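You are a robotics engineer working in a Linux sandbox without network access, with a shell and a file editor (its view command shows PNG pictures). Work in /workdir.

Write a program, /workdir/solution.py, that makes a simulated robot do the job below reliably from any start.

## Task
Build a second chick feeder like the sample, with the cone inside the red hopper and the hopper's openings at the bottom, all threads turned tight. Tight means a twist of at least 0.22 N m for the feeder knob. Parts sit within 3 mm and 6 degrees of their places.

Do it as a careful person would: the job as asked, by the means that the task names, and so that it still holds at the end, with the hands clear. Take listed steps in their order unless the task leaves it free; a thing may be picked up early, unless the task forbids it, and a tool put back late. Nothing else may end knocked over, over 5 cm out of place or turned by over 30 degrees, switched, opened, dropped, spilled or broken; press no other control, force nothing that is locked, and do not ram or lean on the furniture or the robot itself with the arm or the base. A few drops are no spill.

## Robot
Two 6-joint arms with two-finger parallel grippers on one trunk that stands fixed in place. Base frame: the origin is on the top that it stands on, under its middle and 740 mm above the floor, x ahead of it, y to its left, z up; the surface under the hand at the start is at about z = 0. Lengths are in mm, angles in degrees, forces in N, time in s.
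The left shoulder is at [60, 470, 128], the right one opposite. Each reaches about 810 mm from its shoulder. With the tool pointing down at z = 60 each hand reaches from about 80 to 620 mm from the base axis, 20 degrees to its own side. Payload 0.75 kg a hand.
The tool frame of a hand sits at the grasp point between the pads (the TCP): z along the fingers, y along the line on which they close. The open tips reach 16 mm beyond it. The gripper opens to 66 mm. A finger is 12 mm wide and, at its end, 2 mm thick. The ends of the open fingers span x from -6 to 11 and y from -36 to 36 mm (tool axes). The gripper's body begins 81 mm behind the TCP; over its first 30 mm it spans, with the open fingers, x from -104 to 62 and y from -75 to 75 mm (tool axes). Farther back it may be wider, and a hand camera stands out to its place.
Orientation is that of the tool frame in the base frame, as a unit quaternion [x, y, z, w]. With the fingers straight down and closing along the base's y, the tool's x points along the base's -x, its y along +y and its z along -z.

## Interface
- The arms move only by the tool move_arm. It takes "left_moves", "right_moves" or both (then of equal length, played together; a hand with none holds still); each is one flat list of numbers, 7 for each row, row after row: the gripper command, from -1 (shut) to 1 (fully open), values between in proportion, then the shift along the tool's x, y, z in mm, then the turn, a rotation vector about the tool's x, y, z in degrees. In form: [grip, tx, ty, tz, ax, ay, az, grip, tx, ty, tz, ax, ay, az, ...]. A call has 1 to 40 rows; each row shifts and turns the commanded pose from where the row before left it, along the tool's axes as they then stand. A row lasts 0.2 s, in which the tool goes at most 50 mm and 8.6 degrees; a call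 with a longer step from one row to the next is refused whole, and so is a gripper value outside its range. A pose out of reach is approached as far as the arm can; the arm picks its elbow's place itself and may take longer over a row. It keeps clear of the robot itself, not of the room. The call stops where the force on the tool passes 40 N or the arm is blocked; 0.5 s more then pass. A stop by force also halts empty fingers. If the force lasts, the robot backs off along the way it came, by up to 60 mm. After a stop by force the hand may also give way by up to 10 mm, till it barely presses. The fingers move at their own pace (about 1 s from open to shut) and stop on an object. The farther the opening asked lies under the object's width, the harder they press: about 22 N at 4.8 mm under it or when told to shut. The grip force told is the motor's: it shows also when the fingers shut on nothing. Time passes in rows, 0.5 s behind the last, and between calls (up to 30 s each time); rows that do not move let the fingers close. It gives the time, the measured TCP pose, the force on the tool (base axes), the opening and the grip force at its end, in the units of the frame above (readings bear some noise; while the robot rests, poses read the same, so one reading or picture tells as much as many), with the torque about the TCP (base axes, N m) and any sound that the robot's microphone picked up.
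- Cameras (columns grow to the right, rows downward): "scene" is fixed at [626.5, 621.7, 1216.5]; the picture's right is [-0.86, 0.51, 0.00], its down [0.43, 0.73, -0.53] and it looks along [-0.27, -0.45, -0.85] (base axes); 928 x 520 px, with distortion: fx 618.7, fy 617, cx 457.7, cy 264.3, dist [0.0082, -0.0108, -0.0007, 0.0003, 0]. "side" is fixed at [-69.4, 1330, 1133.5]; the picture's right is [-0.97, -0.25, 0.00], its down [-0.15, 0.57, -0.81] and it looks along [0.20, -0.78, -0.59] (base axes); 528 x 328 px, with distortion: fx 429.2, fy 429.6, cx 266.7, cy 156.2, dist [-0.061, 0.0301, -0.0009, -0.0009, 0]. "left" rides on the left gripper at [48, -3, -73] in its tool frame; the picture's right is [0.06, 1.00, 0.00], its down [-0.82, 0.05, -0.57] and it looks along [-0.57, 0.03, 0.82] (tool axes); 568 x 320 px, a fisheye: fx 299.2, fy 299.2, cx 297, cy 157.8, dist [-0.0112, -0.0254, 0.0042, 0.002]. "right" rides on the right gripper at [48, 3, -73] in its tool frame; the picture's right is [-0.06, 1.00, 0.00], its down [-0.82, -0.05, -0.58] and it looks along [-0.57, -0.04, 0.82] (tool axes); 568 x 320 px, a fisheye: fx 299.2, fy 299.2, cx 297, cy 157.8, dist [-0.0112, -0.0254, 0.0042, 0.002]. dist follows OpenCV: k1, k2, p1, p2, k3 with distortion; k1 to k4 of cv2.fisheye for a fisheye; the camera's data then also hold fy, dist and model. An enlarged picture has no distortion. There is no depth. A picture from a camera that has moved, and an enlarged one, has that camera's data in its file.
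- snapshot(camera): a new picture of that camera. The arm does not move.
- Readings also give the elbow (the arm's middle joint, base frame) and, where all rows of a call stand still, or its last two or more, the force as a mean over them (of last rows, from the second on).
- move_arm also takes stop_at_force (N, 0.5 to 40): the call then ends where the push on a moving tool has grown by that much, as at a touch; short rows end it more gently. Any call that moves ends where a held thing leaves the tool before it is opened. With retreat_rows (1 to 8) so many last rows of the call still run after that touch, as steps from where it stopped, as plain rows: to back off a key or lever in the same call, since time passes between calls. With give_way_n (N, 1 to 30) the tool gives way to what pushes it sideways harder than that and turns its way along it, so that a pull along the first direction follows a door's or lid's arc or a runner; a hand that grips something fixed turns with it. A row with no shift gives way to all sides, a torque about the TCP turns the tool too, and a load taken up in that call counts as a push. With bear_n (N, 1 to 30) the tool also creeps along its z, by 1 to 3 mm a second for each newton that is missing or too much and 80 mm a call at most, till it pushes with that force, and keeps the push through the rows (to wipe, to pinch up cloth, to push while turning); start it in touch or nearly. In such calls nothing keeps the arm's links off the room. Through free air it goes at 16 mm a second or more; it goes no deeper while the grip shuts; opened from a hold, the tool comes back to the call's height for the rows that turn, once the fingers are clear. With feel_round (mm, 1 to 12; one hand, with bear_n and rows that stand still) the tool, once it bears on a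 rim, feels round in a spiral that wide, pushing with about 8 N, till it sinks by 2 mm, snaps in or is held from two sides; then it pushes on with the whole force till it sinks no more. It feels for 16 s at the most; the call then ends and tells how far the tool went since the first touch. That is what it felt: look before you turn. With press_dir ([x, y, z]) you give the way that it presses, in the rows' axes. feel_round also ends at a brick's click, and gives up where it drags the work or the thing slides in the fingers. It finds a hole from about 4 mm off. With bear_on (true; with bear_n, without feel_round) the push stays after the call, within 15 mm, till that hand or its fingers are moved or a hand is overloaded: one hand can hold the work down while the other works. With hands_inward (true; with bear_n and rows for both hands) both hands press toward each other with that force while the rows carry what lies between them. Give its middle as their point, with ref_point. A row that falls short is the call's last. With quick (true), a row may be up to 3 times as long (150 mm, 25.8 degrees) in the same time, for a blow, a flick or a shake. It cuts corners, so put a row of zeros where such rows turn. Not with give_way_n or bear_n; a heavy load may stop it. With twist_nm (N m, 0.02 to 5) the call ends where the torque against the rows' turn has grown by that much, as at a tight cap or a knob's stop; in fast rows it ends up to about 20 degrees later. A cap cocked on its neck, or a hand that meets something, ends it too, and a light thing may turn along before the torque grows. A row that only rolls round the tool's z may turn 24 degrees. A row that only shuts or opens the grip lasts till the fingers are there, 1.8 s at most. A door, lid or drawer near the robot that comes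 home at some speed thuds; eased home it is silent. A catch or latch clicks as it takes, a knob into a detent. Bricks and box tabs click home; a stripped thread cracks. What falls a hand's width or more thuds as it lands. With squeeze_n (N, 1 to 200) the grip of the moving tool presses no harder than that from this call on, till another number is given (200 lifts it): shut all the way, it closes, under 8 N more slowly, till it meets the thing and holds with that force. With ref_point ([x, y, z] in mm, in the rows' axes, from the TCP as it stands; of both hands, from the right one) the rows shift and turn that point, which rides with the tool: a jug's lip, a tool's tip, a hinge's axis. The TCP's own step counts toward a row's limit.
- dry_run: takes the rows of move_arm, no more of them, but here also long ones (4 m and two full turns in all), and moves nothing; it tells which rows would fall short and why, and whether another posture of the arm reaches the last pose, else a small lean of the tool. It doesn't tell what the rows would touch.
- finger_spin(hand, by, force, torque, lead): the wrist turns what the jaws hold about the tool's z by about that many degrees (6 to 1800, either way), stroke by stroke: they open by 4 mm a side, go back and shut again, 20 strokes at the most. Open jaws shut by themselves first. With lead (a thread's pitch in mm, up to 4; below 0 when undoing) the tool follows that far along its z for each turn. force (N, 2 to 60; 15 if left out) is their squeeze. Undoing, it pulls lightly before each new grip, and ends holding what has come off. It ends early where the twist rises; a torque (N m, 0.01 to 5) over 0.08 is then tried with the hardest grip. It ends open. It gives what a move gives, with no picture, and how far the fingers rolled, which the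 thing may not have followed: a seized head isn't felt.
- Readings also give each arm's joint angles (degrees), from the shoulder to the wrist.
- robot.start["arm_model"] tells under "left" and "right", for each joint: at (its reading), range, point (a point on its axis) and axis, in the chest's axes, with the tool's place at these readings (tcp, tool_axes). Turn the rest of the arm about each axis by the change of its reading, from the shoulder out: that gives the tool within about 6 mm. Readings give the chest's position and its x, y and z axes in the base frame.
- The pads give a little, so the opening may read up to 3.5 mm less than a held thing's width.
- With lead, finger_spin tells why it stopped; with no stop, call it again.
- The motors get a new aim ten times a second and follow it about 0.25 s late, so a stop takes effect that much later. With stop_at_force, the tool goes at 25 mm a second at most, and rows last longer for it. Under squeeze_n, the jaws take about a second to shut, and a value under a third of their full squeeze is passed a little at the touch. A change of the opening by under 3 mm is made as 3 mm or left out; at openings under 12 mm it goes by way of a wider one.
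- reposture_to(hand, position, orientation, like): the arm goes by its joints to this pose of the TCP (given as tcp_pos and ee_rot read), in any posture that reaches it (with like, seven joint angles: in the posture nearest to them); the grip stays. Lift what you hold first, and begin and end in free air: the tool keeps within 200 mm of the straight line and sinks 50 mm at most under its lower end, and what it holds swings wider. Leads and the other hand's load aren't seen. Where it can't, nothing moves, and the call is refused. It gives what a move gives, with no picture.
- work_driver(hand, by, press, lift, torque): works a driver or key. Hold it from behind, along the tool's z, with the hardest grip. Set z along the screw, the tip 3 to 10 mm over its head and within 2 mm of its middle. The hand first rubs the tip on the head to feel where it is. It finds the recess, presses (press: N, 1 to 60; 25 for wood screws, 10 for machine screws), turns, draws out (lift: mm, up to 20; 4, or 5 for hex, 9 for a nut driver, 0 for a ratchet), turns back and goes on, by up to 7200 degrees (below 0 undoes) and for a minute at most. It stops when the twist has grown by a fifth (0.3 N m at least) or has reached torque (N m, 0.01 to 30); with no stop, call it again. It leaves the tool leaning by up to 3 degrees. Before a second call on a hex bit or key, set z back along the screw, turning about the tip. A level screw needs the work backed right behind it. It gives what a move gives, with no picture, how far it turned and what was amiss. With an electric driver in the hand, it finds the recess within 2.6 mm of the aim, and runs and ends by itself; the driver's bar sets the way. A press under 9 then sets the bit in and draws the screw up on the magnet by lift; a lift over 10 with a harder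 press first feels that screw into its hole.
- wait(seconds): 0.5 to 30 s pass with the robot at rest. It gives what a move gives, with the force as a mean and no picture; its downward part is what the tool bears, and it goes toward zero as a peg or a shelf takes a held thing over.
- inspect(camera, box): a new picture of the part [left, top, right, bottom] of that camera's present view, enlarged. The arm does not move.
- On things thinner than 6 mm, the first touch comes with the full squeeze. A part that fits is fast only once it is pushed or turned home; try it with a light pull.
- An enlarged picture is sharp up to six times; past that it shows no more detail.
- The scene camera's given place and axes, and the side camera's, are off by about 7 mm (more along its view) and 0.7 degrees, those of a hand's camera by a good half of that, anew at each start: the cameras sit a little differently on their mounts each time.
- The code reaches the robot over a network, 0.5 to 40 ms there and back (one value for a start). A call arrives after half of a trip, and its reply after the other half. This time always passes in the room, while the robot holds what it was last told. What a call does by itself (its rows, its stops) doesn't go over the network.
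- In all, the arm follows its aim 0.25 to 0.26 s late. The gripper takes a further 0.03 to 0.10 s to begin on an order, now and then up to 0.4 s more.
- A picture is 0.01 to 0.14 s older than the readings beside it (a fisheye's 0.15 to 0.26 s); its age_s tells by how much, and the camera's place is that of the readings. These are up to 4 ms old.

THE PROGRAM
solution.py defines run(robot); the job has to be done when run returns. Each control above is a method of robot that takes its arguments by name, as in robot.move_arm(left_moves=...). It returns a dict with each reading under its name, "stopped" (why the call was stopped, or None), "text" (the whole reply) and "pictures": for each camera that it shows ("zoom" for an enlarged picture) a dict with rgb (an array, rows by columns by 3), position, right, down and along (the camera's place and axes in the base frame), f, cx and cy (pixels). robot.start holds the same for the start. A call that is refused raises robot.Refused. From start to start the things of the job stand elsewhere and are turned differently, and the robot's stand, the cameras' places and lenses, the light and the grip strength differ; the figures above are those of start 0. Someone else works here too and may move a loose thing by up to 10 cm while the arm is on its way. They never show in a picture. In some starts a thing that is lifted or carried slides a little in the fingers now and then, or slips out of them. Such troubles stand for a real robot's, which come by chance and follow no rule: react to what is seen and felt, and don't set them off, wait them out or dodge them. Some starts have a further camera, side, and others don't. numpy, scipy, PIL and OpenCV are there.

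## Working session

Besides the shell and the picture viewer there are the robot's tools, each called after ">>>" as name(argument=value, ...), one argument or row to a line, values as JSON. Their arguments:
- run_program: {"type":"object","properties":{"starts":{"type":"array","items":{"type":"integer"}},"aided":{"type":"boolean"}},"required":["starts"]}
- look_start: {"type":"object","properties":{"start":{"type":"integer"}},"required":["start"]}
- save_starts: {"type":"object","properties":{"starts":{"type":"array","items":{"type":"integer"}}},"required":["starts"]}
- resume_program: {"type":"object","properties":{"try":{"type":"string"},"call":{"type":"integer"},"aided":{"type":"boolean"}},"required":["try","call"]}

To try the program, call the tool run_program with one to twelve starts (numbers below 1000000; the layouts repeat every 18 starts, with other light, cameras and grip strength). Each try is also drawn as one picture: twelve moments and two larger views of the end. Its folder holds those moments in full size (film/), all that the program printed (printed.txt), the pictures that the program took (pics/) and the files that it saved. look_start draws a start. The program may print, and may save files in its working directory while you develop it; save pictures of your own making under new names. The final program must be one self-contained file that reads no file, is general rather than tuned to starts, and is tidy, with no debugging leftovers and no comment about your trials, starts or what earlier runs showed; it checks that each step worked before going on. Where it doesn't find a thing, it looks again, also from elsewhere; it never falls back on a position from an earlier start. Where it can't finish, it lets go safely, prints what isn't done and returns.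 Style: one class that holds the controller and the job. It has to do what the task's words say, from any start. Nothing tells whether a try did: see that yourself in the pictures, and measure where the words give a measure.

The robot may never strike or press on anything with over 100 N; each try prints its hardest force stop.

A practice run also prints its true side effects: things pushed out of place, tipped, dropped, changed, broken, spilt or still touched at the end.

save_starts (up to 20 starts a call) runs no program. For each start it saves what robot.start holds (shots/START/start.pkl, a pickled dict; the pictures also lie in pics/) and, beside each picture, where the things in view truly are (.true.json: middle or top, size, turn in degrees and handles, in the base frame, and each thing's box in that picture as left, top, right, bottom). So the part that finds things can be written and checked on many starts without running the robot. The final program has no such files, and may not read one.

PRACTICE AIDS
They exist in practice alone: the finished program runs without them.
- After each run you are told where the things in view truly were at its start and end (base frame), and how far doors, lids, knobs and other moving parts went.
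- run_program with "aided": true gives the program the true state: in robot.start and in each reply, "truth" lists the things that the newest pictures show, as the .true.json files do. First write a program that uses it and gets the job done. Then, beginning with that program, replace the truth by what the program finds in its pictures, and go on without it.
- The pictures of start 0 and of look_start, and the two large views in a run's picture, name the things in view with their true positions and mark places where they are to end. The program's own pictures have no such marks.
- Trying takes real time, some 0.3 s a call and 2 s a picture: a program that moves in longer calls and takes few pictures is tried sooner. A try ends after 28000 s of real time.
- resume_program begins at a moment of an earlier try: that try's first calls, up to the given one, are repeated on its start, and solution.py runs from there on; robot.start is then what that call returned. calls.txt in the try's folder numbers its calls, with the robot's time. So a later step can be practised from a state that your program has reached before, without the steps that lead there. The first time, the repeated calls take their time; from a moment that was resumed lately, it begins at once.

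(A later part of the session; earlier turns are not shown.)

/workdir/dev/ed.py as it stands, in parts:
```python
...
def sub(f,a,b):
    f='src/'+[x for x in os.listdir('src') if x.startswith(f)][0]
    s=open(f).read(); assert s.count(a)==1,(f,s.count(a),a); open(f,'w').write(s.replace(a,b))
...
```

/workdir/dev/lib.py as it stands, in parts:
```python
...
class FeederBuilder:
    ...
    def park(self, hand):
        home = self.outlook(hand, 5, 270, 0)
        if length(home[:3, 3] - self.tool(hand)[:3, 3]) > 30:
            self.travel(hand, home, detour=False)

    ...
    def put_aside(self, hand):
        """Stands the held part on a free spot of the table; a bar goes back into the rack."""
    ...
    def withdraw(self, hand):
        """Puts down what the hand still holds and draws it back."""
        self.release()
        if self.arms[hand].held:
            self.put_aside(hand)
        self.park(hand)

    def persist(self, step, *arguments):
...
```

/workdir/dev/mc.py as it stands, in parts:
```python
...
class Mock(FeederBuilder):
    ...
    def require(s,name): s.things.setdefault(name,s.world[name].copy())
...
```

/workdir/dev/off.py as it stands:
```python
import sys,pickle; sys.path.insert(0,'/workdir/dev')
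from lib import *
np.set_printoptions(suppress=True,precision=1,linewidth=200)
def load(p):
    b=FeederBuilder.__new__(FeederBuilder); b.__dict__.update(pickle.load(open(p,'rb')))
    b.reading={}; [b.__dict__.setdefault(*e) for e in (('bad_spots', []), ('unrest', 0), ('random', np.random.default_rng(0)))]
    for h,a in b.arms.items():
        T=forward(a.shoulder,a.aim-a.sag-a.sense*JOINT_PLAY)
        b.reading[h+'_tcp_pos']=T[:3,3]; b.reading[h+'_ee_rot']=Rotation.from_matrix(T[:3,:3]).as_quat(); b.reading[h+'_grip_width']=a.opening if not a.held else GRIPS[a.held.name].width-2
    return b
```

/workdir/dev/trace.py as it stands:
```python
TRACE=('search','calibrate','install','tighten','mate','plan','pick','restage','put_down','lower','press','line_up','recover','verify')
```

```bash
cd /workdir && tail -2 /tmp/bash_jobs.1000/30ff02d5632c/stdout; cat dev/ed.py; cat dev/s3.py; cat dev/x3.py; cat dev/build.py
```

```text
dict(rims=1,step=2.5,span=35,top=0.015,sup=1) [2.5 3.3] top1 23 top3 25 mean 0.741 miss [12, 15, 17, 22, 29, 32, 43]
dict(rims=1,step=2.5,span=35,top=0.015,sup=1,near=8,pow=0.5) [2.2 2.9] top1 26 top3 26 mean 0.765 miss [12, 15, 17, 22, 29, 43]
import os; os.chdir('/workdir')
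def sub(f,a,b):
    f='src/'+[x for x in os.listdir('src') if x.startswith(f)][0]
    s=open(f).read(); assert s.count(a)==1,(f,s.count(a),a); open(f,'w').write(s.replace(a,b))
def cut(f,start,end,new):
    f='src/'+[x for x in os.listdir('src') if x.startswith(f)][0]
    s=open(f).read(); assert s.count(start)==1,(s.count(start),start); a=s.index(start); b=s.index(end,a+1) if end else len(s); open(f,'w').write(s[:a]+new+s[b:])
from off import *
import time, lib
from multiprocessing import Pool
D=pickle.load(open('ds1.pkl','rb'))
POS=[4,5,10,11,12,13,14,15,16,17,18,19,20,21,22,23,24,25,26,28,29,30,31,32,35,36,41,42,45,49,50,43]
LE={"bar":(90,80),"cone":(25,50,80,108,135),"tube":(20,40,70,90),"lid":(30,60,90,120,150,180),"knob":(90,125)}
TRUE={4:(87,91),5:(152,116),10:(143,90),11:(85,106),12:(95,165),13:(63,100),14:(150,106),15:(66,76),16:(156,138),17:(120,125),18:(80,112),19:(143,103),20:(97,146),21:(120,98),22:(112,138),23:(122,105),24:(83,127),25:(80,102),26:(126,108),28:(62,112),29:(84,123),30:(122,105),31:(80,103),32:(118,112),35:(120,103),36:(102,125),41:(150,128),42:(58,124),45:(190,95),49:(128,128),50:(75,112),43:(190,50)}
OPT=eval(sys.argv[1])
if OPT.get('rims'): SOLIDS['lid'].rims=[0,1,3,4,6]; SOLIDS['cone'].rims=[0,1,4,5,6] if OPT['rims']==1 else [0,1,4,6]
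def rests_of(name):
    model,poses=part_model(name),[]
    for lean in (0,*LE[name]):
        count=int((48 if name=='bar' else OPT.get('yaws',18))*np.sin(np.radians(lean)))+1
        for yaw in np.linspace(0,360,count,endpoint=False):
            pose=frame(euler("ZY",[yaw,lean]))@frame(position=-model.middle)
            poses.append(moved(pose,(0,0,-carry(pose,solid_points(name))[:,2].min())))
    return poses
def maps(view,shrink):
    if shrink not in view.slopes:
        pre=max(1,shrink//OPT.get('fine',1))
        image,blind=(cv2.resize(l,None,fx=1/pre,fy=1/pre,interpolation=cv2.INTER_AREA) for l in (np.sqrt(view.image+0.004),view.blind))
        a,b=(cv2.Sobel(image,cv2.CV_32F,*o)/8*(blind==0)[...,None] for o in ((1,0),(0,1)))
        out=[]
        for k in range(16):
            c,s=np.cos(k*np.pi/16),np.sin(k*np.pi/16); top=OPT.get('top',0.04)
            m=np.clip(length(b*c-a*s)-length(a*c+b*s),-top/2,top).astype(np.float32)
            if OPT.get('sup'):
                known=np.zeros(m.shape,np.uint8); px,w=view.known; px=np.round((px[np.abs(w@(c,s))>0.85]+0.5)/pre-0.5).astype(int)
                known[px[:,1].clip(0,m.shape[0]-1),px[:,0].clip(0,m.shape[1]-1)]=1
                m[cv2.dilate(known,np.ones((3,3)))>0]*=OPT.get('keep',0)
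            if pre!=shrink: m=cv2.resize(cv2.dilate(m,np.ones((3,3))),None,fx=pre/shrink,fy=pre/shrink,interpolation=cv2.INTER_AREA)
            out.append(np.pad(m,MARGIN))
        view.slopes[shrink]=out
    return view.slopes[shrink]
def shifts_of(view,model,pose,span):
    middle=carry(pose,model.middle); depth=depth_in(view,middle)
    edges=visible_edges(altered(view,screens=[]),model,pose,OPT.get('step',4)*view.focal/depth); _,pixels,ways=trace(view,pose,*edges)
    shrink=max(1,int(span*view.focal/depth/25)); cells=int(span*view.focal/depth/shrink)+1
    M=maps(view,shrink); votes=np.zeros((2*cells+1,)*2,np.float32)
    bins=np.round(np.arctan2(ways[:,1],ways[:,0])*16/np.pi).astype(int)%16
    for (x,y),k in zip((np.round((pixels+0.5)/shrink-0.5).astype(int)+MARGIN).tolist(),bins): votes+=M[k][y-cells:y+cells+1,x-cells:x+cells+1]
    peaks=np.argwhere(votes==cv2.dilate(votes,np.ones((5,5)))); out=[]
    for y,x in peaks[np.argsort(-votes[tuple(peaks.T)])[:2]]:
        place=middle+view.camera[:3,:2]@(x-cells,y-cells)*shrink*depth/view.focal; ray=place-view.camera[:3,3]
        if ray[2]<-0.25*length(ray): place=place+ray*(middle[2]-place[2])/ray[2]
        out.append((votes[y,x]/((len(edges[0])+len(pixels))/2)**OPT.get('pow',1),moved(pose,place-middle)))
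    return out
def one(i):
    d,n,name,r=D[i]; b=load(f'/workdir/runs/{d}/state_{n}.pkl'); view=r.view; t=time.time()
    if r.score>0.55: b.things['dish']=r.pose
    dish=b.things['dish']; view.screens=[]; view.known=trace(view,dish,*visible_edges(view,b.model('dish'),dish,1.5))[1:]; view.screens=b.screens()
    rings=[(57,102),(115,0)] if len(b.fitted)>8 else [(30,11),(60,24),(115,0)]
    places=np.array([carry(dish,rr*toward(a)+(0,0,z)) for rr,z in rings for a in np.linspace(0,360,int(rr/12)+1,endpoint=False)])
    places=places[in_sight(view,project(view,places))]; model=part_model(name)
    def likeliest(scored,count,apart):
        poses=[]
        for _,pose in sorted(scored,key=lambda e:-e[0])[:400]:
            alike=any(length(carry(pose,model.middle)-carry(o,model.middle))<OPT.get('near',20) and pose[:3,2]@o[:3,2]>=np.cos(np.radians(apart)) for o in poses)
            if len(poses)<count and not alike and b.is_possible(view,name,pose): poses.append(pose)
        return poses
    R=rests_of(name); sh=[s for p in places for rest in R for s in shifts_of(view,model,moved(rest,p),OPT.get('span',55))]
    t1=time.time(); res=[fit(view,model,g,ANYHOW) for g in likeliest(sh,OPT.get('n',30),25)]
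    res=[(f.score-0.3*(1-share_in_sight(view,model,f.pose)),k,f.pose) for k,f in enumerate(res) if b.is_possible(view,name,f.pose)]; res.sort(key=lambda e:-e[0])
    im=(view.image*255).astype(np.uint8); c=np.array(im.shape[1::-1])/2
    for s,k,f in res[:1]:
        for p in trace(view,f,*visible_edges(view,model,f,4))[1]: cv2.circle(im,(int(p[0]),int(p[1])),1,(0,255,0),-1)
    h=im.shape[0]; im=cv2.resize(im[:int(h*.75),int(h*.12):int(h*.87)],(200,200),interpolation=cv2.INTER_AREA)
    cv2.putText(im,f'{i} '+' '.join(f'{s:.2f}/{k}' for s,k,f in res[:2]),(2,14),0,0.5,(0,255,255),1)
    return im[...,::-1],(t1-t,time.time()-t1),[(s,k,length((project(view,carry(f,model.middle))-(h*.12,0))*200/(.75*h)-TRUE[i])<11) for s,k,f in res]
if __name__=='__main__':
    with Pool(2) as p: out=p.map(one,POS)
    ims=[o[0] for o in out]; ims+=[ims[0]*0]*(-len(ims)%8)
    cv2.imwrite('/workdir/v/m.png',np.vstack([np.hstack(ims[i:i+8]) for i in range(0,len(ims),8)]))
    rank=[next((j for j,e in enumerate(o[2]) if e[2] and e[0]>0.62),99) for o in out]
    print(np.mean([o[1] for o in out],0),'top1',sum(r==0 for r in rank),'top3',sum(r<3 for r in rank),'mean',np.mean([max([e[0] for e in o[2] if e[2]]+[0.4]) for o in out]).round(3),'miss',[i for i,r in zip(POS,rank) if r>2])
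TRACE=('search','calibrate','install','tighten','mate','plan','pick','pick_fallen','put_aside','restage','put_down','advance','seat','find','look_at_seat','look_at_rack','find_fallen','is_seated','watch','regrip','twist_home')
def instrument():
    f=FeederBuilder.roll
    def g(self,hand,angle,**k):
        r=f(self,hand,angle,**k)
        if self.arms[hand].held and self.arms[hand].held.name=='knob' and self.width(hand)<36: log('     roll',round(angle),'z',self.tool(hand)[2,3],'M',self.reading[hand+'_moment'][2],'F',self.push(hand),'w',self.width(hand))
        return r
    FeederBuilder.roll=g
def experiment(b):
    instrument()
    b.build()
"""usage: build.py final | build.py EXPERIMENT.py [state.pkl]"""
import sys,glob,base64,re
src=''.join(open(f).read() for f in sorted(glob.glob('/workdir/src/*.py')))
open('/workdir/dev/lib.py','w').write(src)
if sys.argv[1]=='final': out=src
else:
    state=base64.b64encode(open(sys.argv[2],'rb').read()).decode() if len(sys.argv)>2 else ''
    call0=int(re.findall(r'state_(\d+)',sys.argv[2])[0]) if state else 0
    out=src+f'\nSTATE={state!r}\nCALL0={call0}\n'+open('/workdir/dev/trace.py').read()+open('/workdir/dev/'+sys.argv[1]).read()+open('/workdir/dev/tail.py').read()
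compile(out,'solution.py','exec'); open('/workdir/solution.py','w').write(out)
```

```bash
cd /workdir/dev && python3 - <<'E'
from ed import *
sub('z_','''        if self.arms[hand].held:
            self.put_aside(hand)
        self.park(hand)''','''        if self.arms[hand].held:
            self.require("dish")
            self.put_aside(hand)
        self.park(hand)''')
E
cd /workdir && python3 dev/build.py x3.py && cat dev/trace.py dev/tail.py dev/mc.py
```

```text
TRACE=('search','calibrate','install','tighten','mate','plan','pick','restage','put_down','lower','press','line_up','recover','verify')

# ===== development only
import pickle, time, traceback, base64, sys
np.set_printoptions(suppress=True, precision=2, linewidth=220)
LOG = open('log.txt', 'w')
T0 = time.time()
def log(*a):
    print(*[round(float(x), 2) if isinstance(x, (float, np.floating)) else x for x in a], file=LOG, flush=True)
def P(T): return f"{T[:3,3].round(1)} yaw {yaw_of(T):.1f} lean {lean_of(T):.1f}"
_fit = best_fit; NPIC = [0]; LAST = [None]
QUIET = [0]
def best_fit(view, model, guesses, *options):
    r = _fit(view, model, guesses, *options); guess = guesses[0]
    if QUIET[0]: return r
    name = '+'.join(sorted({n for n, _ in model.pieces})) or 'fingers'
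    im = np.clip(view.image * 255, 0, 255).astype(np.uint8); im[view.blind > 0] = im[view.blind > 0] * 0.75 + (0, 0, 30)
    pts, px, ways = trace(view, r.pose, *visible_edges(view, model, r.pose))
    for p in px: cv2.circle(im, (int(p[0] * 16), int(p[1] * 16)), 14, (0, 255, 0), -1, cv2.LINE_AA, 4)
    NPIC[0] += 1; cv2.putText(im, f'{NPIC[0]} {name} {r.score:.2f}', (4, 22), 0, 0.7, (0, 255, 255), 2)
    cv2.imwrite(f'fit{NPIC[0]:03d}.jpg', im[..., ::-1], [cv2.IMWRITE_JPEG_QUALITY, 88])
    log(f'   fit{NPIC[0]}', name, f'{r.score:.2f} n{len(px)}', P(r.pose), 'd', (carry(r.pose, model.middle) - carry(guess, model.middle)).round(1))
    return r
_rev = is_reversed
def is_reversed(view, name, pose):
    r = _rev(view, name, pose)
    if name in FOOT_MARKS: log('   reversed?', r, f'{foot_evidence(view, name, pose):.3f} {foot_evidence(view, name, pose @ end_over_end(name)):.3f}', P(pose))
    return r
_anyhow = spot_anyhow
def spot_anyhow(view, name, places, ok):
    QUIET[0] = 1; t = time.process_time(); r = _anyhow(view, name, places, ok); QUIET[0] = 0
    im = np.clip(view.image * 255, 0, 255).astype(np.uint8)
    NPIC[0] += 1; pickle.dump(({**view.__dict__, 'image': im.copy(), 'slopes': {}, 'tints': {}}, name, places), open(f'view{NPIC[0]:03d}.pkl', 'wb'))
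    for k, f in list(enumerate(r[:4]))[::-1]:
        for p in trace(view, f, *visible_edges(view, part_model(name), f, 3))[1]: cv2.circle(im, (int(p[0]), int(p[1])), 0, [(0, 255, 0), (255, 255, 0), (255, 0, 0), (255, 0, 255)][k], -1)
    cv2.putText(im, f'{NPIC[0]} {name} ', (4, 22), 0, 0.7, (0, 255, 255), 2)
    cv2.imwrite(f'fit{NPIC[0]:03d}.jpg', im[..., ::-1], [cv2.IMWRITE_JPEG_QUALITY, 92])
    log(f'   anyhow{NPIC[0]}', name, f'{time.process_time() - t:.0f}s', *[f'{carry(f, part_model(name).middle).round(0)}' for f in r[:4]])
    return r
class Spy:
    def __init__(s, robot): s.r = robot; s.n = 0; s.start = robot.start; s.Refused = robot.Refused; s.truth = robot.start.get('truth', [])
    def __getattr__(s, k):
        def call(**a):
            s.n += 1; o = getattr(s.r, k)(**a)
            if o.get('truth'): s.truth = o['truth']
            if o.get('stopped'): log('   STOPPED', k, o['stopped'])
            for line in o['text'].split('\n'):
                if any(w in line.lower() for w in ('sound', 'heard', 'click', 'thud', 'crack', 'short')): log('   TEXT', s.n, line[:200])
            if k in ('finger_spin',): log('   SPIN', a, [l for l in o['text'].split('\n') if not l.startswith(('left_', 'right_', 'chest', 'truth'))][:6])
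            return o
        return call
def traced(cls, name):
    f = getattr(cls, name)
    def g(self, *a, **k):
        show = lambda x: (x[:3,3].round(0) if isinstance(x, np.ndarray) and x.shape == (4, 4) else x if isinstance(x, (str, int, float, list)) and len(str(x)) < 80 else '')
        log(f'[{self.robot.n} t{self.reading["clock"]:.0f}]', name, *[show(x) for x in a])
        if name in SAVE: save(self, name)
        try: r = f(self, *a, **k)
        except (Setback, RuntimeError) as e: log('   RAISED', name, e); raise
        if name in ('advance', 'pick', 'seat', 'regrip'): state(self, a[0], f'-> {r if r is None else round(r,1)}')
        elif name == 'plan' and r: log('   ->', r.hand, 'tilt', 180 - lean_of(r.grip), 'aside', r.grip[1, 3], 'short', r.short, 'merit', r.merit, 'head', r.heading)
        elif name in ('find_fallen', 'find_standing') and r: log('   ->', name, round(r.score, 2), P(r.pose))
        elif isinstance(r, (bool, np.bool_, float)) and not (r is True or r is np.True_): log('   ->', name, r)
        return r
    setattr(cls, name, g)
def state(b, h, tag=''):
    a = b.arms[h]; log('   ', tag, 'tool', b.tool(h)[:3, 3].round(1), 'F', np.array(b.reading[h + '_ft_force']), 'w', b.width(h), *(['part', P(b.tool(h) @ a.held.pose)] if a.held else []))
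def save(self, tag):
    state = {k: v for k, v in self.__dict__.items() if k not in ('robot', 'reading')}
    state['lenses'] = {c: {**l, 'rgb': l['rgb'].shape} for c, l in self.lenses.items()}
    pickle.dump(state, open(f'state_{self.robot.n + CALL0}.pkl', 'wb'))
SAVE = ('install', 'tighten', 'mate', 'find', 'pick_fallen')
for n in TRACE:
    if hasattr(FeederBuilder, n): traced(FeederBuilder, n)
def report(b):
    for h, a in b.arms.items(): log(h, 'offsets', a.offsets, 'mount', (a.mount[:3, 3] - a.given_mount[:3, 3]))
    for n, T in b.things.items(): log(n, P(T))
def run(robot):
    spy = Spy(robot)
    if STATE:
        b = FeederBuilder.__new__(FeederBuilder); b.__dict__.update(pickle.loads(base64.b64decode(STATE))); b.robot = spy
        b.lenses = {c: {**l, 'rgb': np.zeros(l['rgb'], np.uint8)} for c, l in b.lenses.items()}
        b.__dict__.setdefault('surveyed', True); b.__dict__.setdefault('last_places', {}); [b.__dict__.setdefault(*e) for e in (('bad_spots', []), ('unrest', 0), ('random', np.random.default_rng(0)), ('dish_is_placed', bool(b.fitted)))]; b.slots = [list(map(int, s)) for s in b.slots]
        b.reading = robot.start if 'left_tcp_pos' in robot.start else robot.wait(seconds=0.5)
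        for a in b.arms.values():
            if a.seen_mount is a.given_mount: a.seen_mount = a.given_mount.copy()
    else: b = FeederBuilder(spy)
    try: experiment(b)
    except Exception:
        log(traceback.format_exc()); print(traceback.format_exc()[-400:])
    report(b); save(b, 'end'); log('calls', spy.n, 'cpu', time.process_time(), 'wall', time.time() - T0)
"""mc.py first count mode : kinematic mock of the whole job"""
import sys,pickle,json,time,io,contextlib,traceback,os
os.environ['OMP_NUM_THREADS']='1'; os.environ['OPENBLAS_NUM_THREADS']='1'
sys.path.insert(0,'/workdir/dev')
from lib import *
np.set_printoptions(suppress=True,precision=1,linewidth=200)
N={'feeder dish':'dish','spreader cone':'cone','guard ring':'ring','hopper tube':'tube','hopper lid':'lid','feeder knob':'knob','sample feeder':'sample'}
def layout(k):
    seen={}; bars=set()
    for cam in ('scene','side','left','right'):
        p=f'/workdir/shots/{k}/pics/000_{cam}.true.json'
        if not os.path.exists(p): continue
        for t in json.load(open(p))['things']:
            if t['name'] in N: seen[N[t['name']]]=t['centre'][:2]
            if t['name']=='guard bar': bars.add(tuple(t['centre'][:2]))
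    b=np.array(list(bars)); seen['rack']=[b[:,0].max()-28,(b[:,1].max()+b[:,1].min())/2]
    seen.setdefault('sample',[seen['rack'][0]+335,seen['rack'][1]-110])
    return seen
class R:
    class Refused(Exception): pass
class Mock(FeederBuilder):
    def __init__(s,k,rng,mode):
        r=R(); r.start=pickle.load(open(f'/workdir/shots/{k}/start.pkl','rb')); super().__init__(r)
        s.reading=dict(r.start); s.rng=rng; s.notes=[]; s.target='cone'
        for h in HANDS: s.reading[h+'_ft_force']=[0,0,0]; s.put(h,s.joints_for(h,s.outlook(h,5,270,0))); s.arms[h].aim=s.joints(h)
        s.world={n:upright(*(np.array(p)+rng.normal(0,4,2)),0,rng.uniform(0,360)*(n!='rack')) for n,p in layout(k).items()}
        s.things={n:p.copy() for n,p in s.world.items()}; s.surveyed=True
        s.mover=rng.choice(['dish','dish','cone','ring','tube','lid','knob']) if 'm' in mode else None
        s.when=rng.integers(0,12) if s.mover=='dish' else ORDER.index(s.mover) if s.mover else -1
        s.drops=set(rng.choice([0,1,4,7,8,9,10,11],2,replace=False)) if 'd' in mode else set()
    def put(s,h,j):
        T=forward(s.arms[h].shoulder,j); s.reading[h+'_tcp_pos']=T[:3,3]; s.reading[h+'_ee_rot']=Rotation.from_matrix(T[:3,:3]).as_quat()
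    def send(s,h,aims,**o):
        a=s.arms[h]; a.aim=aims[-1]; s.put(h,aims[-1]-a.sense*JOINT_PLAY-a.sag)
        s.reading[h+'_grip_width']=a.opening or GRIPS[s.target].width-1
        return True
    def free(s,name,pose,gap=1):
        cols=s.obstacles('left',s.things.get(name)); sg=s.world['sample'][:2,3]+(-10,-230)
        cols+=[(sg[0],sg[1]+y,25,0,60) for y in (-45,0,45)]
        pts=carry(pose,solid_points(name)); return clearance(pts,cols)>gap and -20<pts[:,0].min() and pts[:,0].max()<690
    def travel(s,h,goal,detour=True):
        if s.mover and len(s.fitted)==s.when and s.mover in s.world:
            for _ in range(50):
                p=moved(s.world[s.mover],toward(s.rng.uniform(0,360))*s.rng.uniform(40,100))
                if s.free(s.mover,p,8) and min(s.distance(x,p[:3,3]) for x in HANDS)<660: s.notes.append(f'moved {s.mover}@{s.when} {s.world[s.mover][:2,3]}->{p[:2,3]}'); s.world[s.mover]=p; break
            s.mover=None
        start=s.tool(h); super().travel(h,goal,detour); held=s.arms[h].held
        if held and len(s.fitted) in s.drops and not held.seated:
            s.drops.discard(len(s.fitted)); name=held.name; rests=resting_poses(name)
            for _ in range(300):
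                rest=rests[s.rng.integers(len(rests))] if name!='bar' else rests[s.rng.integers(1,len(rests))]
                if name in('lid','knob') and s.rng.random()<0.3: rest=end_over_end(name)
                xy=start[:2,3]+s.rng.random()*(goal[:2,3]-start[:2,3])+s.rng.normal(0,50,2)
                p=upright(*xy,0,s.rng.uniform(0,360))@rest
                if s.free(name,p): break
            s.world[name]=p; s.notes.append(f'dropped {name}@{len(s.fitted)} {carry(p,part_model(name).middle)} lean {lean_of(p):.0f} axis {p[:2,2]}')
            s.reading[h+'_grip_width']=0; raise Setback('slipped')
    def locate(s,h,name,pose):
        if name in s.things and name in s.world and length(carry(s.world[name],part_model(name).middle)-carry(pose,part_model(name).middle))>25:
            s.forget(name,pose); raise Setback(f'the {name} moved')
        return pose
    def pick(s,h,name,*a,**k):
        s.target=name; super().pick(h,name,*a,**k)
        if name!='dish': s.world.pop(name,None)
    def put_down(s,h,place):
        n=s.arms[h].held.name; super().put_down(h,place); s.world[n]=s.things[n]; s.notes.append(f'put {n} {place[:2,3]}')
    def find(s,name,local):
        if name not in s.world: raise Setback('lost')
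        s.things[name]=s.world[name].copy(); return False
    def require(s,name): s.things.setdefault(name,s.world[name].copy())
    def calibrate(s,*a,**k): pass
    def check_hold(s,h): pass
    def watch(s,h): return length(s.world['dish'][:2,3]-s.things['dish'][:2,3])<25
    def is_seated(s,*a): return True
    def tighten(s,h):
        for r in (-150,150):
            j=s.joints(h).copy(); j[5]=r; room=clearance(carry(s.tool_at(h,j),HAND_BODY),s.obstacles(h))
            if room<3: s.notes.append(f'TIGHT ROOM {room:.0f}'); print('TIGHT ROOM')
if __name__=='__main__':
    first,count,mode=int(sys.argv[1]),int(sys.argv[2]),sys.argv[3]
    for seed in range(first,first+count):
        t=time.time(); b=Mock(seed%18,np.random.default_rng(seed),mode); out=io.StringIO()
        with contextlib.redirect_stdout(out):
            try: b.build()
            except Exception: print(traceback.format_exc()[-300:])
        L=[l for l in out.getvalue().strip().split('\n') if not l.endswith(('moved.','slipped.'))]
        ok=L[-1].startswith('The feeder')
        print(seed,'ok' if ok and len(L)==1 else 'meh' if ok else 'FAIL',f'{time.time()-t:.0f}s',*([] if ok and len(L)==1 else [list(dict.fromkeys(L)),b.notes,'dish',b.world['dish'][:2,3]]),flush=True)
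```

>>> run_program(
  starts=[72,73,74,75,76,77,78,79,80,81,82,83],
  aided=true,
)

```text
start 72: the program ran to its end; ended at 1156 s after 731 calls; force stops 0; side effects: none; picture: runs/047_start72/film.png
truly, at the start (base frame, mm): feeder dish middle [454.0, -128.0, 83.0], turned 85.0 degrees; guard bar middle [313.0, 325.0, 51.0], turned -90.0 degrees; guard bar middle [313.0, 275.0, 51.0], turned -90.0 degrees; guard bar middle [313.0, 225.0, 51.0], turned -90.0 degrees; guard bar middle [313.0, 175.0, 51.0], turned -90.0 degrees; guard bar middle [257.0, 300.0, 51.0], turned -90.0 degrees; guard bar middle [257.0, 250.0, 51.0], turned -90.0 degrees; guard bar middle [257.0, 200.0, 51.0], turned -90.0 degrees; spreader cone middle [406.0, 189.0, 24.0], turned -44.0 degrees; guard ring middle [194.0, -271.0, 6.0], turned 143.0 degrees; hopper tube middle [482.0, 387.0, 63.0], turned -151.0 degrees; hopper lid middle [227.0, -59.0, 12.0], turned -122.0 degrees; feeder knob middle [360.0, -393.0, 16.0], turned -58.0 degrees; sample feeder middle [620.0, 140.0, 91.0], turned -80.0 degrees; sample sign middle [610.0, -90.0, 30.0], turned -94.0 degrees
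truly, at the end (base frame, mm): feeder dish middle [307.0, 45.0, 83.0], turned -33.0 degrees; guard bar middle [272.0, 104.0, 59.0], turned 123.0 degrees; guard bar middle [331.0, 109.0, 59.0], turned 68.0 degrees; guard bar middle [373.0, 66.0, 59.0], turned 136.0 degrees; guard bar middle [364.0, 6.0, 59.0], turned 119.0 degrees; guard bar middle [238.0, 53.0, 59.0], turned 51.0 degrees; guard bar middle [257.0, -3.0, 59.0], turned 165.0 degrees; guard bar middle [313.0, -24.0, 59.0], turned 86.0 degrees; spreader cone middle [306.0, 44.0, 34.0], turned -117.0 degrees; guard ring middle [307.0, 43.0, 96.0], turned 69.0 degrees; hopper tube middle [306.0, 44.0, 72.0], turned 19.0 degrees; hopper lid middle [306.0, 44.0, 139.0], turned 79.0 degrees; feeder knob middle [307.0, 45.0, 166.0], turned -104.0 degrees
The feeder is built and its knob is tight.

start 73: the program ran to its end; ended at 1132 s after 710 calls; force stops 0; side effects: none; picture: runs/047_start73/film.png
truly, at the start (base frame, mm): feeder dish middle [247.0, 113.0, 83.0], turned -127.0 degrees; guard bar middle [313.0, 425.0, 51.0], turned -90.0 degrees; guard bar middle [313.0, 375.0, 51.0], turned -90.0 degrees; guard bar middle [313.0, 325.0, 51.0], turned -90.0 degrees; guard bar middle [313.0, 275.0, 51.0], turned -90.0 degrees; guard bar middle [257.0, 400.0, 51.0], turned -90.0 degrees; guard bar middle [257.0, 350.0, 51.0], turned -90.0 degrees; guard bar middle [257.0, 300.0, 51.0], turned -90.0 degrees; spreader cone middle [430.0, 322.0, 24.0], turned -44.0 degrees; guard ring middle [209.0, -243.0, 6.0], turned 146.0 degrees; hopper tube middle [376.0, 411.0, 63.0], turned 65.0 degrees; hopper lid middle [560.0, -150.0, 12.0], turned -58.0 degrees; feeder knob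 middle [325.0, -52.0, 16.0], turned -149.0 degrees; sample sign middle [610.0, 10.0, 30.0], turned -94.0 degrees; sample feeder middle [620.0, 240.0, 91.0], turned -80.0 degrees
truly, at the end (base frame, mm): feeder dish middle [245.0, 130.0, 83.0], turned -109.0 degrees; guard bar middle [223.0, 64.0, 59.0], turned -147.0 degrees; guard bar middle [180.0, 107.0, 59.0], turned -125.0 degrees; guard bar middle [237.0, 198.0, 59.0], turned -84.0 degrees; guard bar middle [186.0, 166.0, 59.0], turned -101.0 degrees; guard bar middle [282.0, 72.0, 59.0], turned -58.0 degrees; guard bar middle [313.0, 123.0, 59.0], turned -70.0 degrees; guard bar middle [293.0, 179.0, 59.0], turned -46.0 degrees; spreader cone middle [244.0, 130.0, 34.0], turned 158.0 degrees; guard ring middle [245.0, 131.0, 96.0], turned 97.0 degrees; hopper tube middle [244.0, 130.0, 72.0], turned 30.0 degrees; hopper lid middle [245.0, 130.0, 139.0], turned -3.0 degrees; feeder knob middle [245.0, 130.0, 166.0], turned -81.0 degrees
The feeder is built and its knob is tight.

start 74: the program ran to its end; ended at 1126 s after 712 calls; force stops 0; side effects: none; picture: runs/047_start74/film.png
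truly, at the start (base frame, mm): feeder dish middle [315.0, 35.0, 83.0], turned -158.0 degrees; guard bar middle [313.0, 325.0, 51.0], turned -90.0 degrees; guard bar middle [313.0, 275.0, 51.0], turned -90.0 degrees; guard bar middle [313.0, 225.0, 51.0], turned -90.0 degrees; guard bar middle [313.0, 175.0, 51.0], turned -90.0 degrees; guard bar middle [257.0, 300.0, 51.0], turned -90.0 degrees; guard bar middle [257.0, 250.0, 51.0], turned -90.0 degrees; guard bar middle [257.0, 200.0, 51.0], turned -90.0 degrees; spreader cone middle [437.0, 209.0, 24.0], turned -30.0 degrees; guard ring middle [340.0, -353.0, 6.0], turned -91.0 degrees; hopper tube middle [136.0, 163.0, 63.0], turned -101.0 degrees; hopper lid middle [299.0, -159.0, 12.0], turned 77.0 degrees; feeder knob middle [439.0, -139.0, 16.0], turned 159.0 degrees; sample feeder middle [620.0, 140.0, 91.0], turned -80.0 degrees; sample sign middle [610.0, -90.0, 30.0], turned -94.0 degrees
truly, at the end (base frame, mm): feeder dish middle [309.0, 47.0, 83.0], turned 61.0 degrees; guard bar middle [283.0, 110.0, 59.0], turned 156.0 degrees; guard bar middle [342.0, 107.0, 59.0], turned 56.0 degrees; guard bar middle [377.0, 58.0, 59.0], turned 125.0 degrees; guard bar middle [361.0, 0.0, 59.0], turned 124.0 degrees; guard bar middle [243.0, 65.0, 59.0], turned 95.0 degrees; guard bar middle [253.0, 7.0, 59.0], turned 150.0 degrees; guard bar middle [305.0, -23.0, 59.0], turned 89.0 degrees; spreader cone middle [308.0, 46.0, 34.0], turned -120.0 degrees; guard ring middle [309.0, 45.0, 96.0], turned 164.0 degrees; hopper tube middle [308.0, 45.0, 72.0], turned 135.0 degrees; hopper lid middle [308.0, 46.0, 139.0], turned -25.0 degrees; feeder knob middle [309.0, 47.0, 166.0], turned -54.0 degrees
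The feeder is built and its knob is tight.

start 75: the program ran to its end; ended at 1220 s after 760 calls; force stops 0; side effects: none; picture: runs/047_start75/film.png
truly, at the start (base frame, mm): feeder dish middle [277.0, -94.0, 83.0], turned 60.0 degrees; guard bar middle [263.0, 275.0, 51.0], turned -90.0 degrees; guard bar middle [263.0, 225.0, 51.0], turned -90.0 degrees; guard bar middle [263.0, 175.0, 51.0], turned -90.0 degrees; guard bar middle [263.0, 125.0, 51.0], turned -90.0 degrees; guard bar middle [207.0, 250.0, 51.0], turned -90.0 degrees; guard bar middle [207.0, 200.0, 51.0], turned -90.0 degrees; guard bar middle [207.0, 150.0, 51.0], turned -90.0 degrees; spreader cone middle [422.0, 143.0, 24.0], turned 139.0 degrees; guard ring middle [245.0, -361.0, 6.0], turned 97.0 degrees; hopper tube middle [103.0, 304.0, 63.0], turned -121.0 degrees; hopper lid middle [441.0, -265.0, 12.0], turned 61.0 degrees; feeder knob middle [455.0, -153.0, 16.0], turned -115.0 degrees; sample feeder middle [570.0, 90.0, 91.0], turned -80.0 degrees; sample sign middle [560.0, -140.0, 30.0], turned -94.0 degrees
truly, at the end (base frame, mm): feeder dish middle [177.0, -33.0, 83.0], turned 33.0 degrees; guard bar middle [109.0, -43.0, 59.0], turned -170.0 degrees; guard bar middle [127.0, 14.0, 59.0], turned -113.0 degrees; guard bar middle [183.0, 36.0, 59.0], turned -153.0 degrees; guard bar middle [142.0, -92.0, 59.0], turned -132.0 degrees; guard bar middle [201.0, -98.0, 59.0], turned 156.0 degrees; guard bar middle [243.0, -54.0, 59.0], turned 163.0 degrees; guard bar middle [235.0, 5.0, 59.0], turned -136.0 degrees; spreader cone middle [176.0, -34.0, 34.0], turned 121.0 degrees; guard ring middle [177.0, -33.0, 96.0], turned 136.0 degrees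; hopper tube middle [177.0, -34.0, 72.0], turned -162.0 degrees; hopper lid middle [177.0, -33.0, 139.0], turned 67.0 degrees; feeder knob middle [177.0, -33.0, 166.0], turned -137.0 degrees
The feeder is built and its knob is tight.

start 76: the program ran to its end; ended at 1115 s after 713 calls; force stops 0; side effects: none; picture: runs/047_start76/film.png
truly, at the start (base frame, mm): feeder dish middle [213.0, -11.0, 83.0], turned -45.0 degrees; guard bar middle [263.0, 325.0, 51.0], turned -90.0 degrees; guard bar middle [263.0, 275.0, 51.0], turned -90.0 degrees; guard bar middle [263.0, 225.0, 51.0], turned -90.0 degrees; guard bar middle [263.0, 175.0, 51.0], turned -90.0 degrees; guard bar middle [207.0, 300.0, 51.0], turned -90.0 degrees; guard bar middle [207.0, 250.0, 51.0], turned -90.0 degrees; guard bar middle [207.0, 200.0, 51.0], turned -90.0 degrees; spreader cone middle [372.0, 177.0, 24.0], turned 70.0 degrees; guard ring middle [254.0, -295.0, 6.0], turned -90.0 degrees; hopper tube middle [421.0, 333.0, 63.0], turned 12.0 degrees; hopper lid middle [456.0, -158.0, 12.0], turned 166.0 degrees; feeder knob middle [409.0, 15.0, 16.0], turned -31.0 degrees; sample sign middle [560.0, -90.0, 30.0], turned -94.0 degrees; sample feeder middle [570.0, 140.0, 91.0], turned -80.0 degrees
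truly, at the end (base frame, mm): feeder dish middle [204.0, 0.0, 83.0], turned 15.0 degrees; guard bar middle [271.0, 18.0, 59.0], turned -46.0 degrees; guard bar middle [232.0, 64.0, 59.0], turned -6.0 degrees; guard bar middle [172.0, 61.0, 59.0], turned -60.0 degrees; guard bar middle [137.0, 14.0, 59.0], turned -46.0 degrees; guard bar middle [260.0, -41.0, 59.0], turned -53.0 degrees; guard bar middle [207.0, -69.0, 59.0], turned -83.0 degrees; guard bar middle [152.0, -44.0, 59.0], turned -19.0 degrees; spreader cone middle [204.0, 1.0, 34.0], turned 34.0 degrees; guard ring middle [204.0, 1.0, 96.0], turned 14.0 degrees; hopper tube middle [205.0, 1.0, 72.0], turned 21.0 degrees; hopper lid middle [205.0, 1.0, 139.0], turned -101.0 degrees; feeder knob middle [204.0, 0.0, 166.0], turned -3.0 degrees
Setback: the ring isn't between the fingers any more.
The feeder is built and its knob is tight.

start 77: the program ran to its end; ended at 1097 s after 710 calls; force stops 0; side effects: none; picture: runs/047_start77/film.png
truly, at the start (base frame, mm): feeder dish middle [297.0, 47.0, 83.0], turned -32.0 degrees; guard bar middle [313.0, 375.0, 51.0], turned -90.0 degrees; guard bar middle [313.0, 325.0, 51.0], turned -90.0 degrees; guard bar middle [313.0, 275.0, 51.0], turned -90.0 degrees; guard bar middle [313.0, 225.0, 51.0], turned -90.0 degrees; guard bar middle [257.0, 350.0, 51.0], turned -90.0 degrees; guard bar middle [257.0, 300.0, 51.0], turned -90.0 degrees; guard bar middle [257.0, 250.0, 51.0], turned -90.0 degrees; spreader cone middle [449.0, 214.0, 24.0], turned -46.0 degrees; guard ring middle [330.0, -215.0, 6.0], turned 112.0 degrees; hopper tube middle [401.0, 344.0, 63.0], turned -109.0 degrees; hopper lid middle [510.0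, 17.0, 12.0], turned 36.0 degrees; feeder knob middle [521.0, -134.0, 16.0], turned -129.0 degrees; sample sign middle [610.0, -40.0, 30.0], turned -94.0 degrees; sample feeder middle [620.0, 190.0, 91.0], turned -80.0 degrees
truly, at the end (base frame, mm): feeder dish middle [286.0, 45.0, 83.0], turned 152.0 degrees; guard bar middle [331.0, 97.0, 59.0], turned 48.0 degrees; guard bar middle [223.0, 18.0, 59.0], turned 164.0 degrees; guard bar middle [267.0, -21.0, 59.0], turned 64.0 degrees; guard bar middle [327.0, -10.0, 59.0], turned 75.0 degrees; guard bar middle [274.0, 113.0, 59.0], turned 105.0 degrees; guard bar middle [225.0, 78.0, 59.0], turned 78.0 degrees; guard bar middle [355.0, 43.0, 59.0], turned 105.0 degrees; spreader cone middle [285.0, 45.0, 34.0], turned 63.0 degrees; guard ring middle [286.0, 44.0, 96.0], turned -54.0 degrees; hopper tube middle [285.0, 46.0, 72.0], turned 35.0 degrees; hopper lid middle [285.0, 45.0, 139.0], turned -140.0 degrees; feeder knob middle [286.0, 45.0, 166.0], turned 157.0 degrees
The feeder is built and its knob is tight.

start 78: the program ran to its end; ended at 1276 s after 801 calls; force stops 0; side effects: none; picture: runs/047_start78/film.png
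truly, at the start (base frame, mm): feeder dish middle [227.0, 48.0, 83.0], turned -88.0 degrees; guard bar middle [313.0, 425.0, 51.0], turned -90.0 degrees; guard bar middle [313.0, 375.0, 51.0], turned -90.0 degrees; guard bar middle [313.0, 325.0, 51.0], turned -90.0 degrees; guard bar middle [313.0, 275.0, 51.0], turned -90.0 degrees; guard bar middle [257.0, 400.0, 51.0], turned -90.0 degrees; guard bar middle [257.0, 350.0, 51.0], turned -90.0 degrees; guard bar middle [257.0, 300.0, 51.0], turned -90.0 degrees; spreader cone middle [418.0, 226.0, 24.0], turned -173.0 degrees; guard ring middle [411.0, -294.0, 6.0], turned 19.0 degrees; hopper tube middle [137.0, 331.0, 63.0], turned 161.0 degrees; hopper lid middle [415.0, 68.0, 12.0], turned -77.0 degrees; feeder knob middle [523.0, 20.0, 16.0], turned -76.0 degrees; sample feeder middle [620.0, 240.0, 91.0], turned -80.0 degrees; sample sign middle [610.0, 10.0, 30.0], turned -94.0 degrees
truly, at the end (base frame, mm): feeder dish middle [227.0, 64.0, 83.0], turned -104.0 degrees; guard bar middle [164.0, 35.0, 59.0], turned -157.0 degrees; guard bar middle [165.0, 95.0, 59.0], turned -102.0 degrees; guard bar middle [271.0, 117.0, 59.0], turned -123.0 degrees; guard bar middle [212.0, 131.0, 59.0], turned -140.0 degrees; guard bar middle [210.0, -3.0, 59.0], turned -97.0 degrees; guard bar middle [269.0, 10.0, 59.0], turned -114.0 degrees; guard bar middle [296.0, 63.0, 59.0], turned -81.0 degrees; spreader cone middle [227.0, 64.0, 34.0], turned -166.0 degrees; guard ring middle [227.0, 64.0, 96.0], turned 51.0 degrees; hopper tube middle [227.0, 64.0, 72.0], turned 150.0 degrees; hopper lid middle [227.0, 64.0, 139.0], turned -114.0 degrees; feeder knob middle [227.0, 64.0, 166.0], turned -164.0 degrees
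Setback: the cone isn't between the fingers any more.
Setback: the ring isn't between the fingers any more.
The feeder is built and its knob is tight.

start 79: the program ran to its end; ended at 1174 s after 760 calls; force stops 0; side effects: none; picture: runs/047_start79/film.png
truly, at the start (base frame, mm): feeder dish middle [359.0, 39.0, 83.0], turned -66.0 degrees; guard bar middle [313.0, 375.0, 51.0], turned -90.0 degrees; guard bar middle [313.0, 325.0, 51.0], turned -90.0 degrees; guard bar middle [313.0, 275.0, 51.0], turned -90.0 degrees; guard bar middle [313.0, 225.0, 51.0], turned -90.0 degrees; guard bar middle [257.0, 350.0, 51.0], turned -90.0 degrees; guard bar middle [257.0, 300.0, 51.0], turned -90.0 degrees; guard bar middle [257.0, 250.0, 51.0], turned -90.0 degrees; spreader cone middle [408.0, 203.0, 24.0], turned 2.0 degrees; guard ring middle [294.0, -259.0, 6.0], turned 142.0 degrees; hopper tube middle [407.0, 362.0, 63.0], turned -98.0 degrees; hopper lid middle [594.0, -230.0, 12.0], turned -130.0 degrees; feeder knob middle [528.0, 51.0, 16.0], turned 100.0 degrees; sample feeder middle [620.0, 190.0, 91.0], turned -80.0 degrees; sample sign middle [610.0, -40.0, 30.0], turned -94.0 degrees
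truly, at the end (base frame, mm): feeder dish middle [325.0, 74.0, 83.0], turned 131.0 degrees; guard bar middle [337.0, 142.0, 59.0], turned 85.0 degrees; guard bar middle [284.0, 18.0, 59.0], turned 165.0 degrees; guard bar middle [343.0, 7.0, 59.0], turned 96.0 degrees; guard bar middle [388.0, 46.0, 59.0], turned 94.0 degrees; guard bar middle [280.0, 126.0, 59.0], turned 139.0 degrees; guard bar middle [257.0, 70.0, 59.0], turned 114.0 degrees; guard bar middle [386.0, 106.0, 59.0], turned 139.0 degrees; spreader cone middle [324.0, 74.0, 34.0], turned -118.0 degrees; guard ring middle [325.0, 73.0, 96.0], turned 28.0 degrees; hopper tube middle [324.0, 73.0, 72.0], turned 63.0 degrees; hopper lid middle [325.0, 73.0, 139.0], turned 106.0 degrees; feeder knob middle [325.0, 74.0, 166.0], turned -88.0 degrees
The feeder is built and its knob is tight.

start 80: the program ran to its end; ended at 1090 s after 697 calls; force stops 0; side effects: none; picture: runs/047_start80/film.png
truly, at the start (base frame, mm): feeder dish middle [244.0, -47.0, 83.0], turned -97.0 degrees; guard bar middle [263.0, 325.0, 51.0], turned -90.0 degrees; guard bar middle [263.0, 275.0, 51.0], turned -90.0 degrees; guard bar middle [263.0, 225.0, 51.0], turned -90.0 degrees; guard bar middle [263.0, 175.0, 51.0], turned -90.0 degrees; guard bar middle [207.0, 300.0, 51.0], turned -90.0 degrees; guard bar middle [207.0, 250.0, 51.0], turned -90.0 degrees; guard bar middle [207.0, 200.0, 51.0], turned -90.0 degrees; spreader cone middle [377.0, 222.0, 24.0], turned 83.0 degrees; guard ring middle [316.0, -312.0, 6.0], turned -95.0 degrees; hopper tube middle [121.0, 173.0, 63.0], turned 104.0 degrees; hopper lid middle [461.0, -39.0, 12.0], turned -126.0 degrees; feeder knob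 middle [452.0, -259.0, 16.0], turned 73.0 degrees; sample feeder middle [570.0, 140.0, 91.0], turned -80.0 degrees; sample sign middle [560.0, -90.0, 30.0], turned -94.0 degrees
truly, at the end (base frame, mm): feeder dish middle [245.0, -52.0, 83.0], turned 124.0 degrees; guard bar middle [266.0, 13.0, 59.0], turned 118.0 degrees; guard bar middle [310.0, -28.0, 59.0], turned 144.0 degrees; guard bar middle [304.0, -87.0, 59.0], turned 115.0 degrees; guard bar middle [176.0, -47.0, 59.0], turned 114.0 degrees; guard bar middle [197.0, -103.0, 59.0], turned 91.0 degrees; guard bar middle [254.0, -121.0, 59.0], turned 93.0 degrees; guard bar middle [207.0, 5.0, 59.0], turned 86.0 degrees; spreader cone middle [244.0, -53.0, 34.0], turned -78.0 degrees; guard ring middle [245.0, -54.0, 96.0], turned -133.0 degrees; hopper tube middle [244.0, -54.0, 72.0], turned -26.0 degrees; hopper lid middle [244.0, -53.0, 139.0], turned 113.0 degrees; feeder knob middle [245.0, -52.0, 166.0], turned -40.0 degrees; oyster shell tin middle [648.0, 323.0, 593.0], turned -80.0 degrees
The feeder is built and its knob is tight.

start 81: the program ran to its end; ended at 1150 s after 725 calls; force stops 0; side effects: none; picture: runs/047_start81/film.png
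truly, at the start (base frame, mm): feeder dish middle [381.0, 58.0, 83.0], turned -179.0 degrees; guard bar middle [313.0, 375.0, 51.0], turned -90.0 degrees; guard bar middle [313.0, 325.0, 51.0], turned -90.0 degrees; guard bar middle [313.0, 275.0, 51.0], turned -90.0 degrees; guard bar middle [313.0, 225.0, 51.0], turned -90.0 degrees; guard bar middle [257.0, 350.0, 51.0], turned -90.0 degrees; guard bar middle [257.0, 300.0, 51.0], turned -90.0 degrees; guard bar middle [257.0, 250.0, 51.0], turned -90.0 degrees; spreader cone middle [417.0, 208.0, 24.0], turned 85.0 degrees; guard ring middle [259.0, -184.0, 6.0], turned -7.0 degrees; hopper tube middle [406.0, 315.0, 63.0], turned -87.0 degrees; hopper lid middle [228.0, 137.0, 12.0], turned 25.0 degrees; feeder knob middle [504.0, -63.0, 16.0], turned -93.0 degrees; sample sign middle [610.0, -40.0, 30.0], turned -94.0 degrees; sample feeder middle [620.0, 190.0, 91.0], turned -80.0 degrees
truly, at the end (base frame, mm): feeder dish middle [200.0, 0.0, 83.0], turned -138.0 degrees; guard bar middle [204.0, -69.0, 59.0], turned -71.0 degrees; guard bar middle [226.0, 64.0, 59.0], turned 15.0 degrees; guard bar middle [166.0, 60.0, 59.0], turned -69.0 degrees; guard bar middle [131.0, 11.0, 59.0], turned -56.0 degrees; guard bar middle [256.0, -39.0, 59.0], turned -55.0 degrees; guard bar middle [265.0, 20.0, 59.0], turned -60.0 degrees; guard bar middle [148.0, -46.0, 59.0], turned -26.0 degrees; spreader cone middle [200.0, 0.0, 34.0], turned 48.0 degrees; guard ring middle [199.0, 0.0, 96.0], turned 68.0 degrees; hopper tube middle [200.0, 0.0, 72.0], turned -69.0 degrees; hopper lid middle [200.0, 0.0, 139.0], turned 80.0 degrees; feeder knob middle [200.0, 0.0, 166.0], turned -13.0 degrees
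The feeder is built and its knob is tight.

start 82: the program ran to its end; ended at 1322 s after 816 calls; force stops 0; side effects: none; picture: runs/047_start82/film.png
truly, at the start (base frame, mm): feeder dish middle [279.0, -79.0, 83.0], turned 8.0 degrees; guard bar middle [313.0, 275.0, 51.0], turned -90.0 degrees; guard bar middle [313.0, 225.0, 51.0], turned -90.0 degrees; guard bar middle [313.0, 175.0, 51.0], turned -90.0 degrees; guard bar middle [313.0, 125.0, 51.0], turned -90.0 degrees; guard bar middle [257.0, 250.0, 51.0], turned -90.0 degrees; guard bar middle [257.0, 200.0, 51.0], turned -90.0 degrees; guard bar middle [257.0, 150.0, 51.0], turned -90.0 degrees; spreader cone middle [475.0, 104.0, 24.0], turned 21.0 degrees; guard ring middle [240.0, -311.0, 6.0], turned -141.0 degrees; hopper tube middle [441.0, 198.0, 63.0], turned 117.0 degrees; hopper lid middle [447.0, -383.0, 12.0], turned 161.0 degrees; feeder knob middle [481.0, -138.0, 16.0], turned -81.0 degrees; sample feeder middle [620.0, 90.0, 91.0], turned -80.0 degrees; sample sign middle [610.0, -140.0, 30.0], turned -94.0 degrees
truly, at the end (base frame, mm): feeder dish middle [170.0, -34.0, 83.0], turned 152.0 degrees; guard bar middle [238.0, -37.0, 59.0], turned -3.0 degrees; guard bar middle [210.0, -90.0, 59.0], turned 59.0 degrees; guard bar middle [151.0, -101.0, 59.0], turned 12.0 degrees; guard bar middle [215.0, 18.0, 59.0], turned 40.0 degrees; guard bar middle [157.0, 33.0, 59.0], turned -42.0 degrees; guard bar middle [109.0, -2.0, 59.0], turned -33.0 degrees; guard bar middle [106.0, -61.0, 59.0], turned 25.0 degrees; spreader cone middle [170.0, -34.0, 34.0], turned 25.0 degrees; guard ring middle [169.0, -34.0, 96.0], turned 49.0 degrees; hopper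 tube middle [170.0, -34.0, 72.0], turned -153.0 degrees; hopper lid middle [170.0, -34.0, 139.0], turned -9.0 degrees; feeder knob middle [170.0, -34.0, 166.0], turned 75.0 degrees
The feeder is built and its knob is tight.

start 83: the program ran to its end; ended at 1217 s after 783 calls; force stops 0; side effects: none; picture: runs/047_start83/film.png
truly, at the start (base frame, mm): feeder dish middle [276.0, 35.0, 83.0], turned 8.0 degrees; guard bar middle [313.0, 325.0, 51.0], turned -90.0 degrees; guard bar middle [313.0, 275.0, 51.0], turned -90.0 degrees; guard bar middle [313.0, 225.0, 51.0], turned -90.0 degrees; guard bar middle [313.0, 175.0, 51.0], turned -90.0 degrees; guard bar middle [257.0, 300.0, 51.0], turned -90.0 degrees; guard bar middle [257.0, 250.0, 51.0], turned -90.0 degrees; guard bar middle [257.0, 200.0, 51.0], turned -90.0 degrees; spreader cone middle [435.0, 246.0, 24.0], turned -178.0 degrees; guard ring middle [179.0, -248.0, 6.0], turned 166.0 degrees; hopper tube middle [96.0, 228.0, 63.0], turned 173.0 degrees; hopper lid middle [435.0, -22.0, 12.0], turned -96.0 degrees; feeder knob middle [329.0, -313.0, 16.0], turned 163.0 degrees; sample feeder middle [620.0, 140.0, 91.0], turned -80.0 degrees; sample sign middle [610.0, -90.0, 30.0], turned -94.0 degrees
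truly, at the end (base frame, mm): feeder dish middle [286.0, 55.0, 83.0], turned -159.0 degrees; guard bar middle [276.0, 123.0, 59.0], turned 94.0 degrees; guard bar middle [334.0, 105.0, 59.0], turned 39.0 degrees; guard bar middle [354.0, 49.0, 59.0], turned 107.0 degrees; guard bar middle [324.0, -3.0, 59.0], turned 90.0 degrees; guard bar middle [226.0, 90.0, 59.0], turned 84.0 degrees; guard bar middle [222.0, 30.0, 59.0], turned 139.0 degrees; guard bar middle [265.0, -11.0, 59.0], turned 73.0 degrees; spreader cone middle [286.0, 55.0, 34.0], turned -6.0 degrees; guard ring middle [286.0, 54.0, 96.0], turned -5.0 degrees; hopper tube middle [285.0, 54.0, 72.0], turned 28.0 degrees; hopper lid middle [286.0, 55.0, 139.0], turned 85.0 degrees; feeder knob middle [286.0, 55.0, 166.0], turned -88.0 degrees
Setback: the dish isn't where it was.
The feeder is built and its knob is tight.
```

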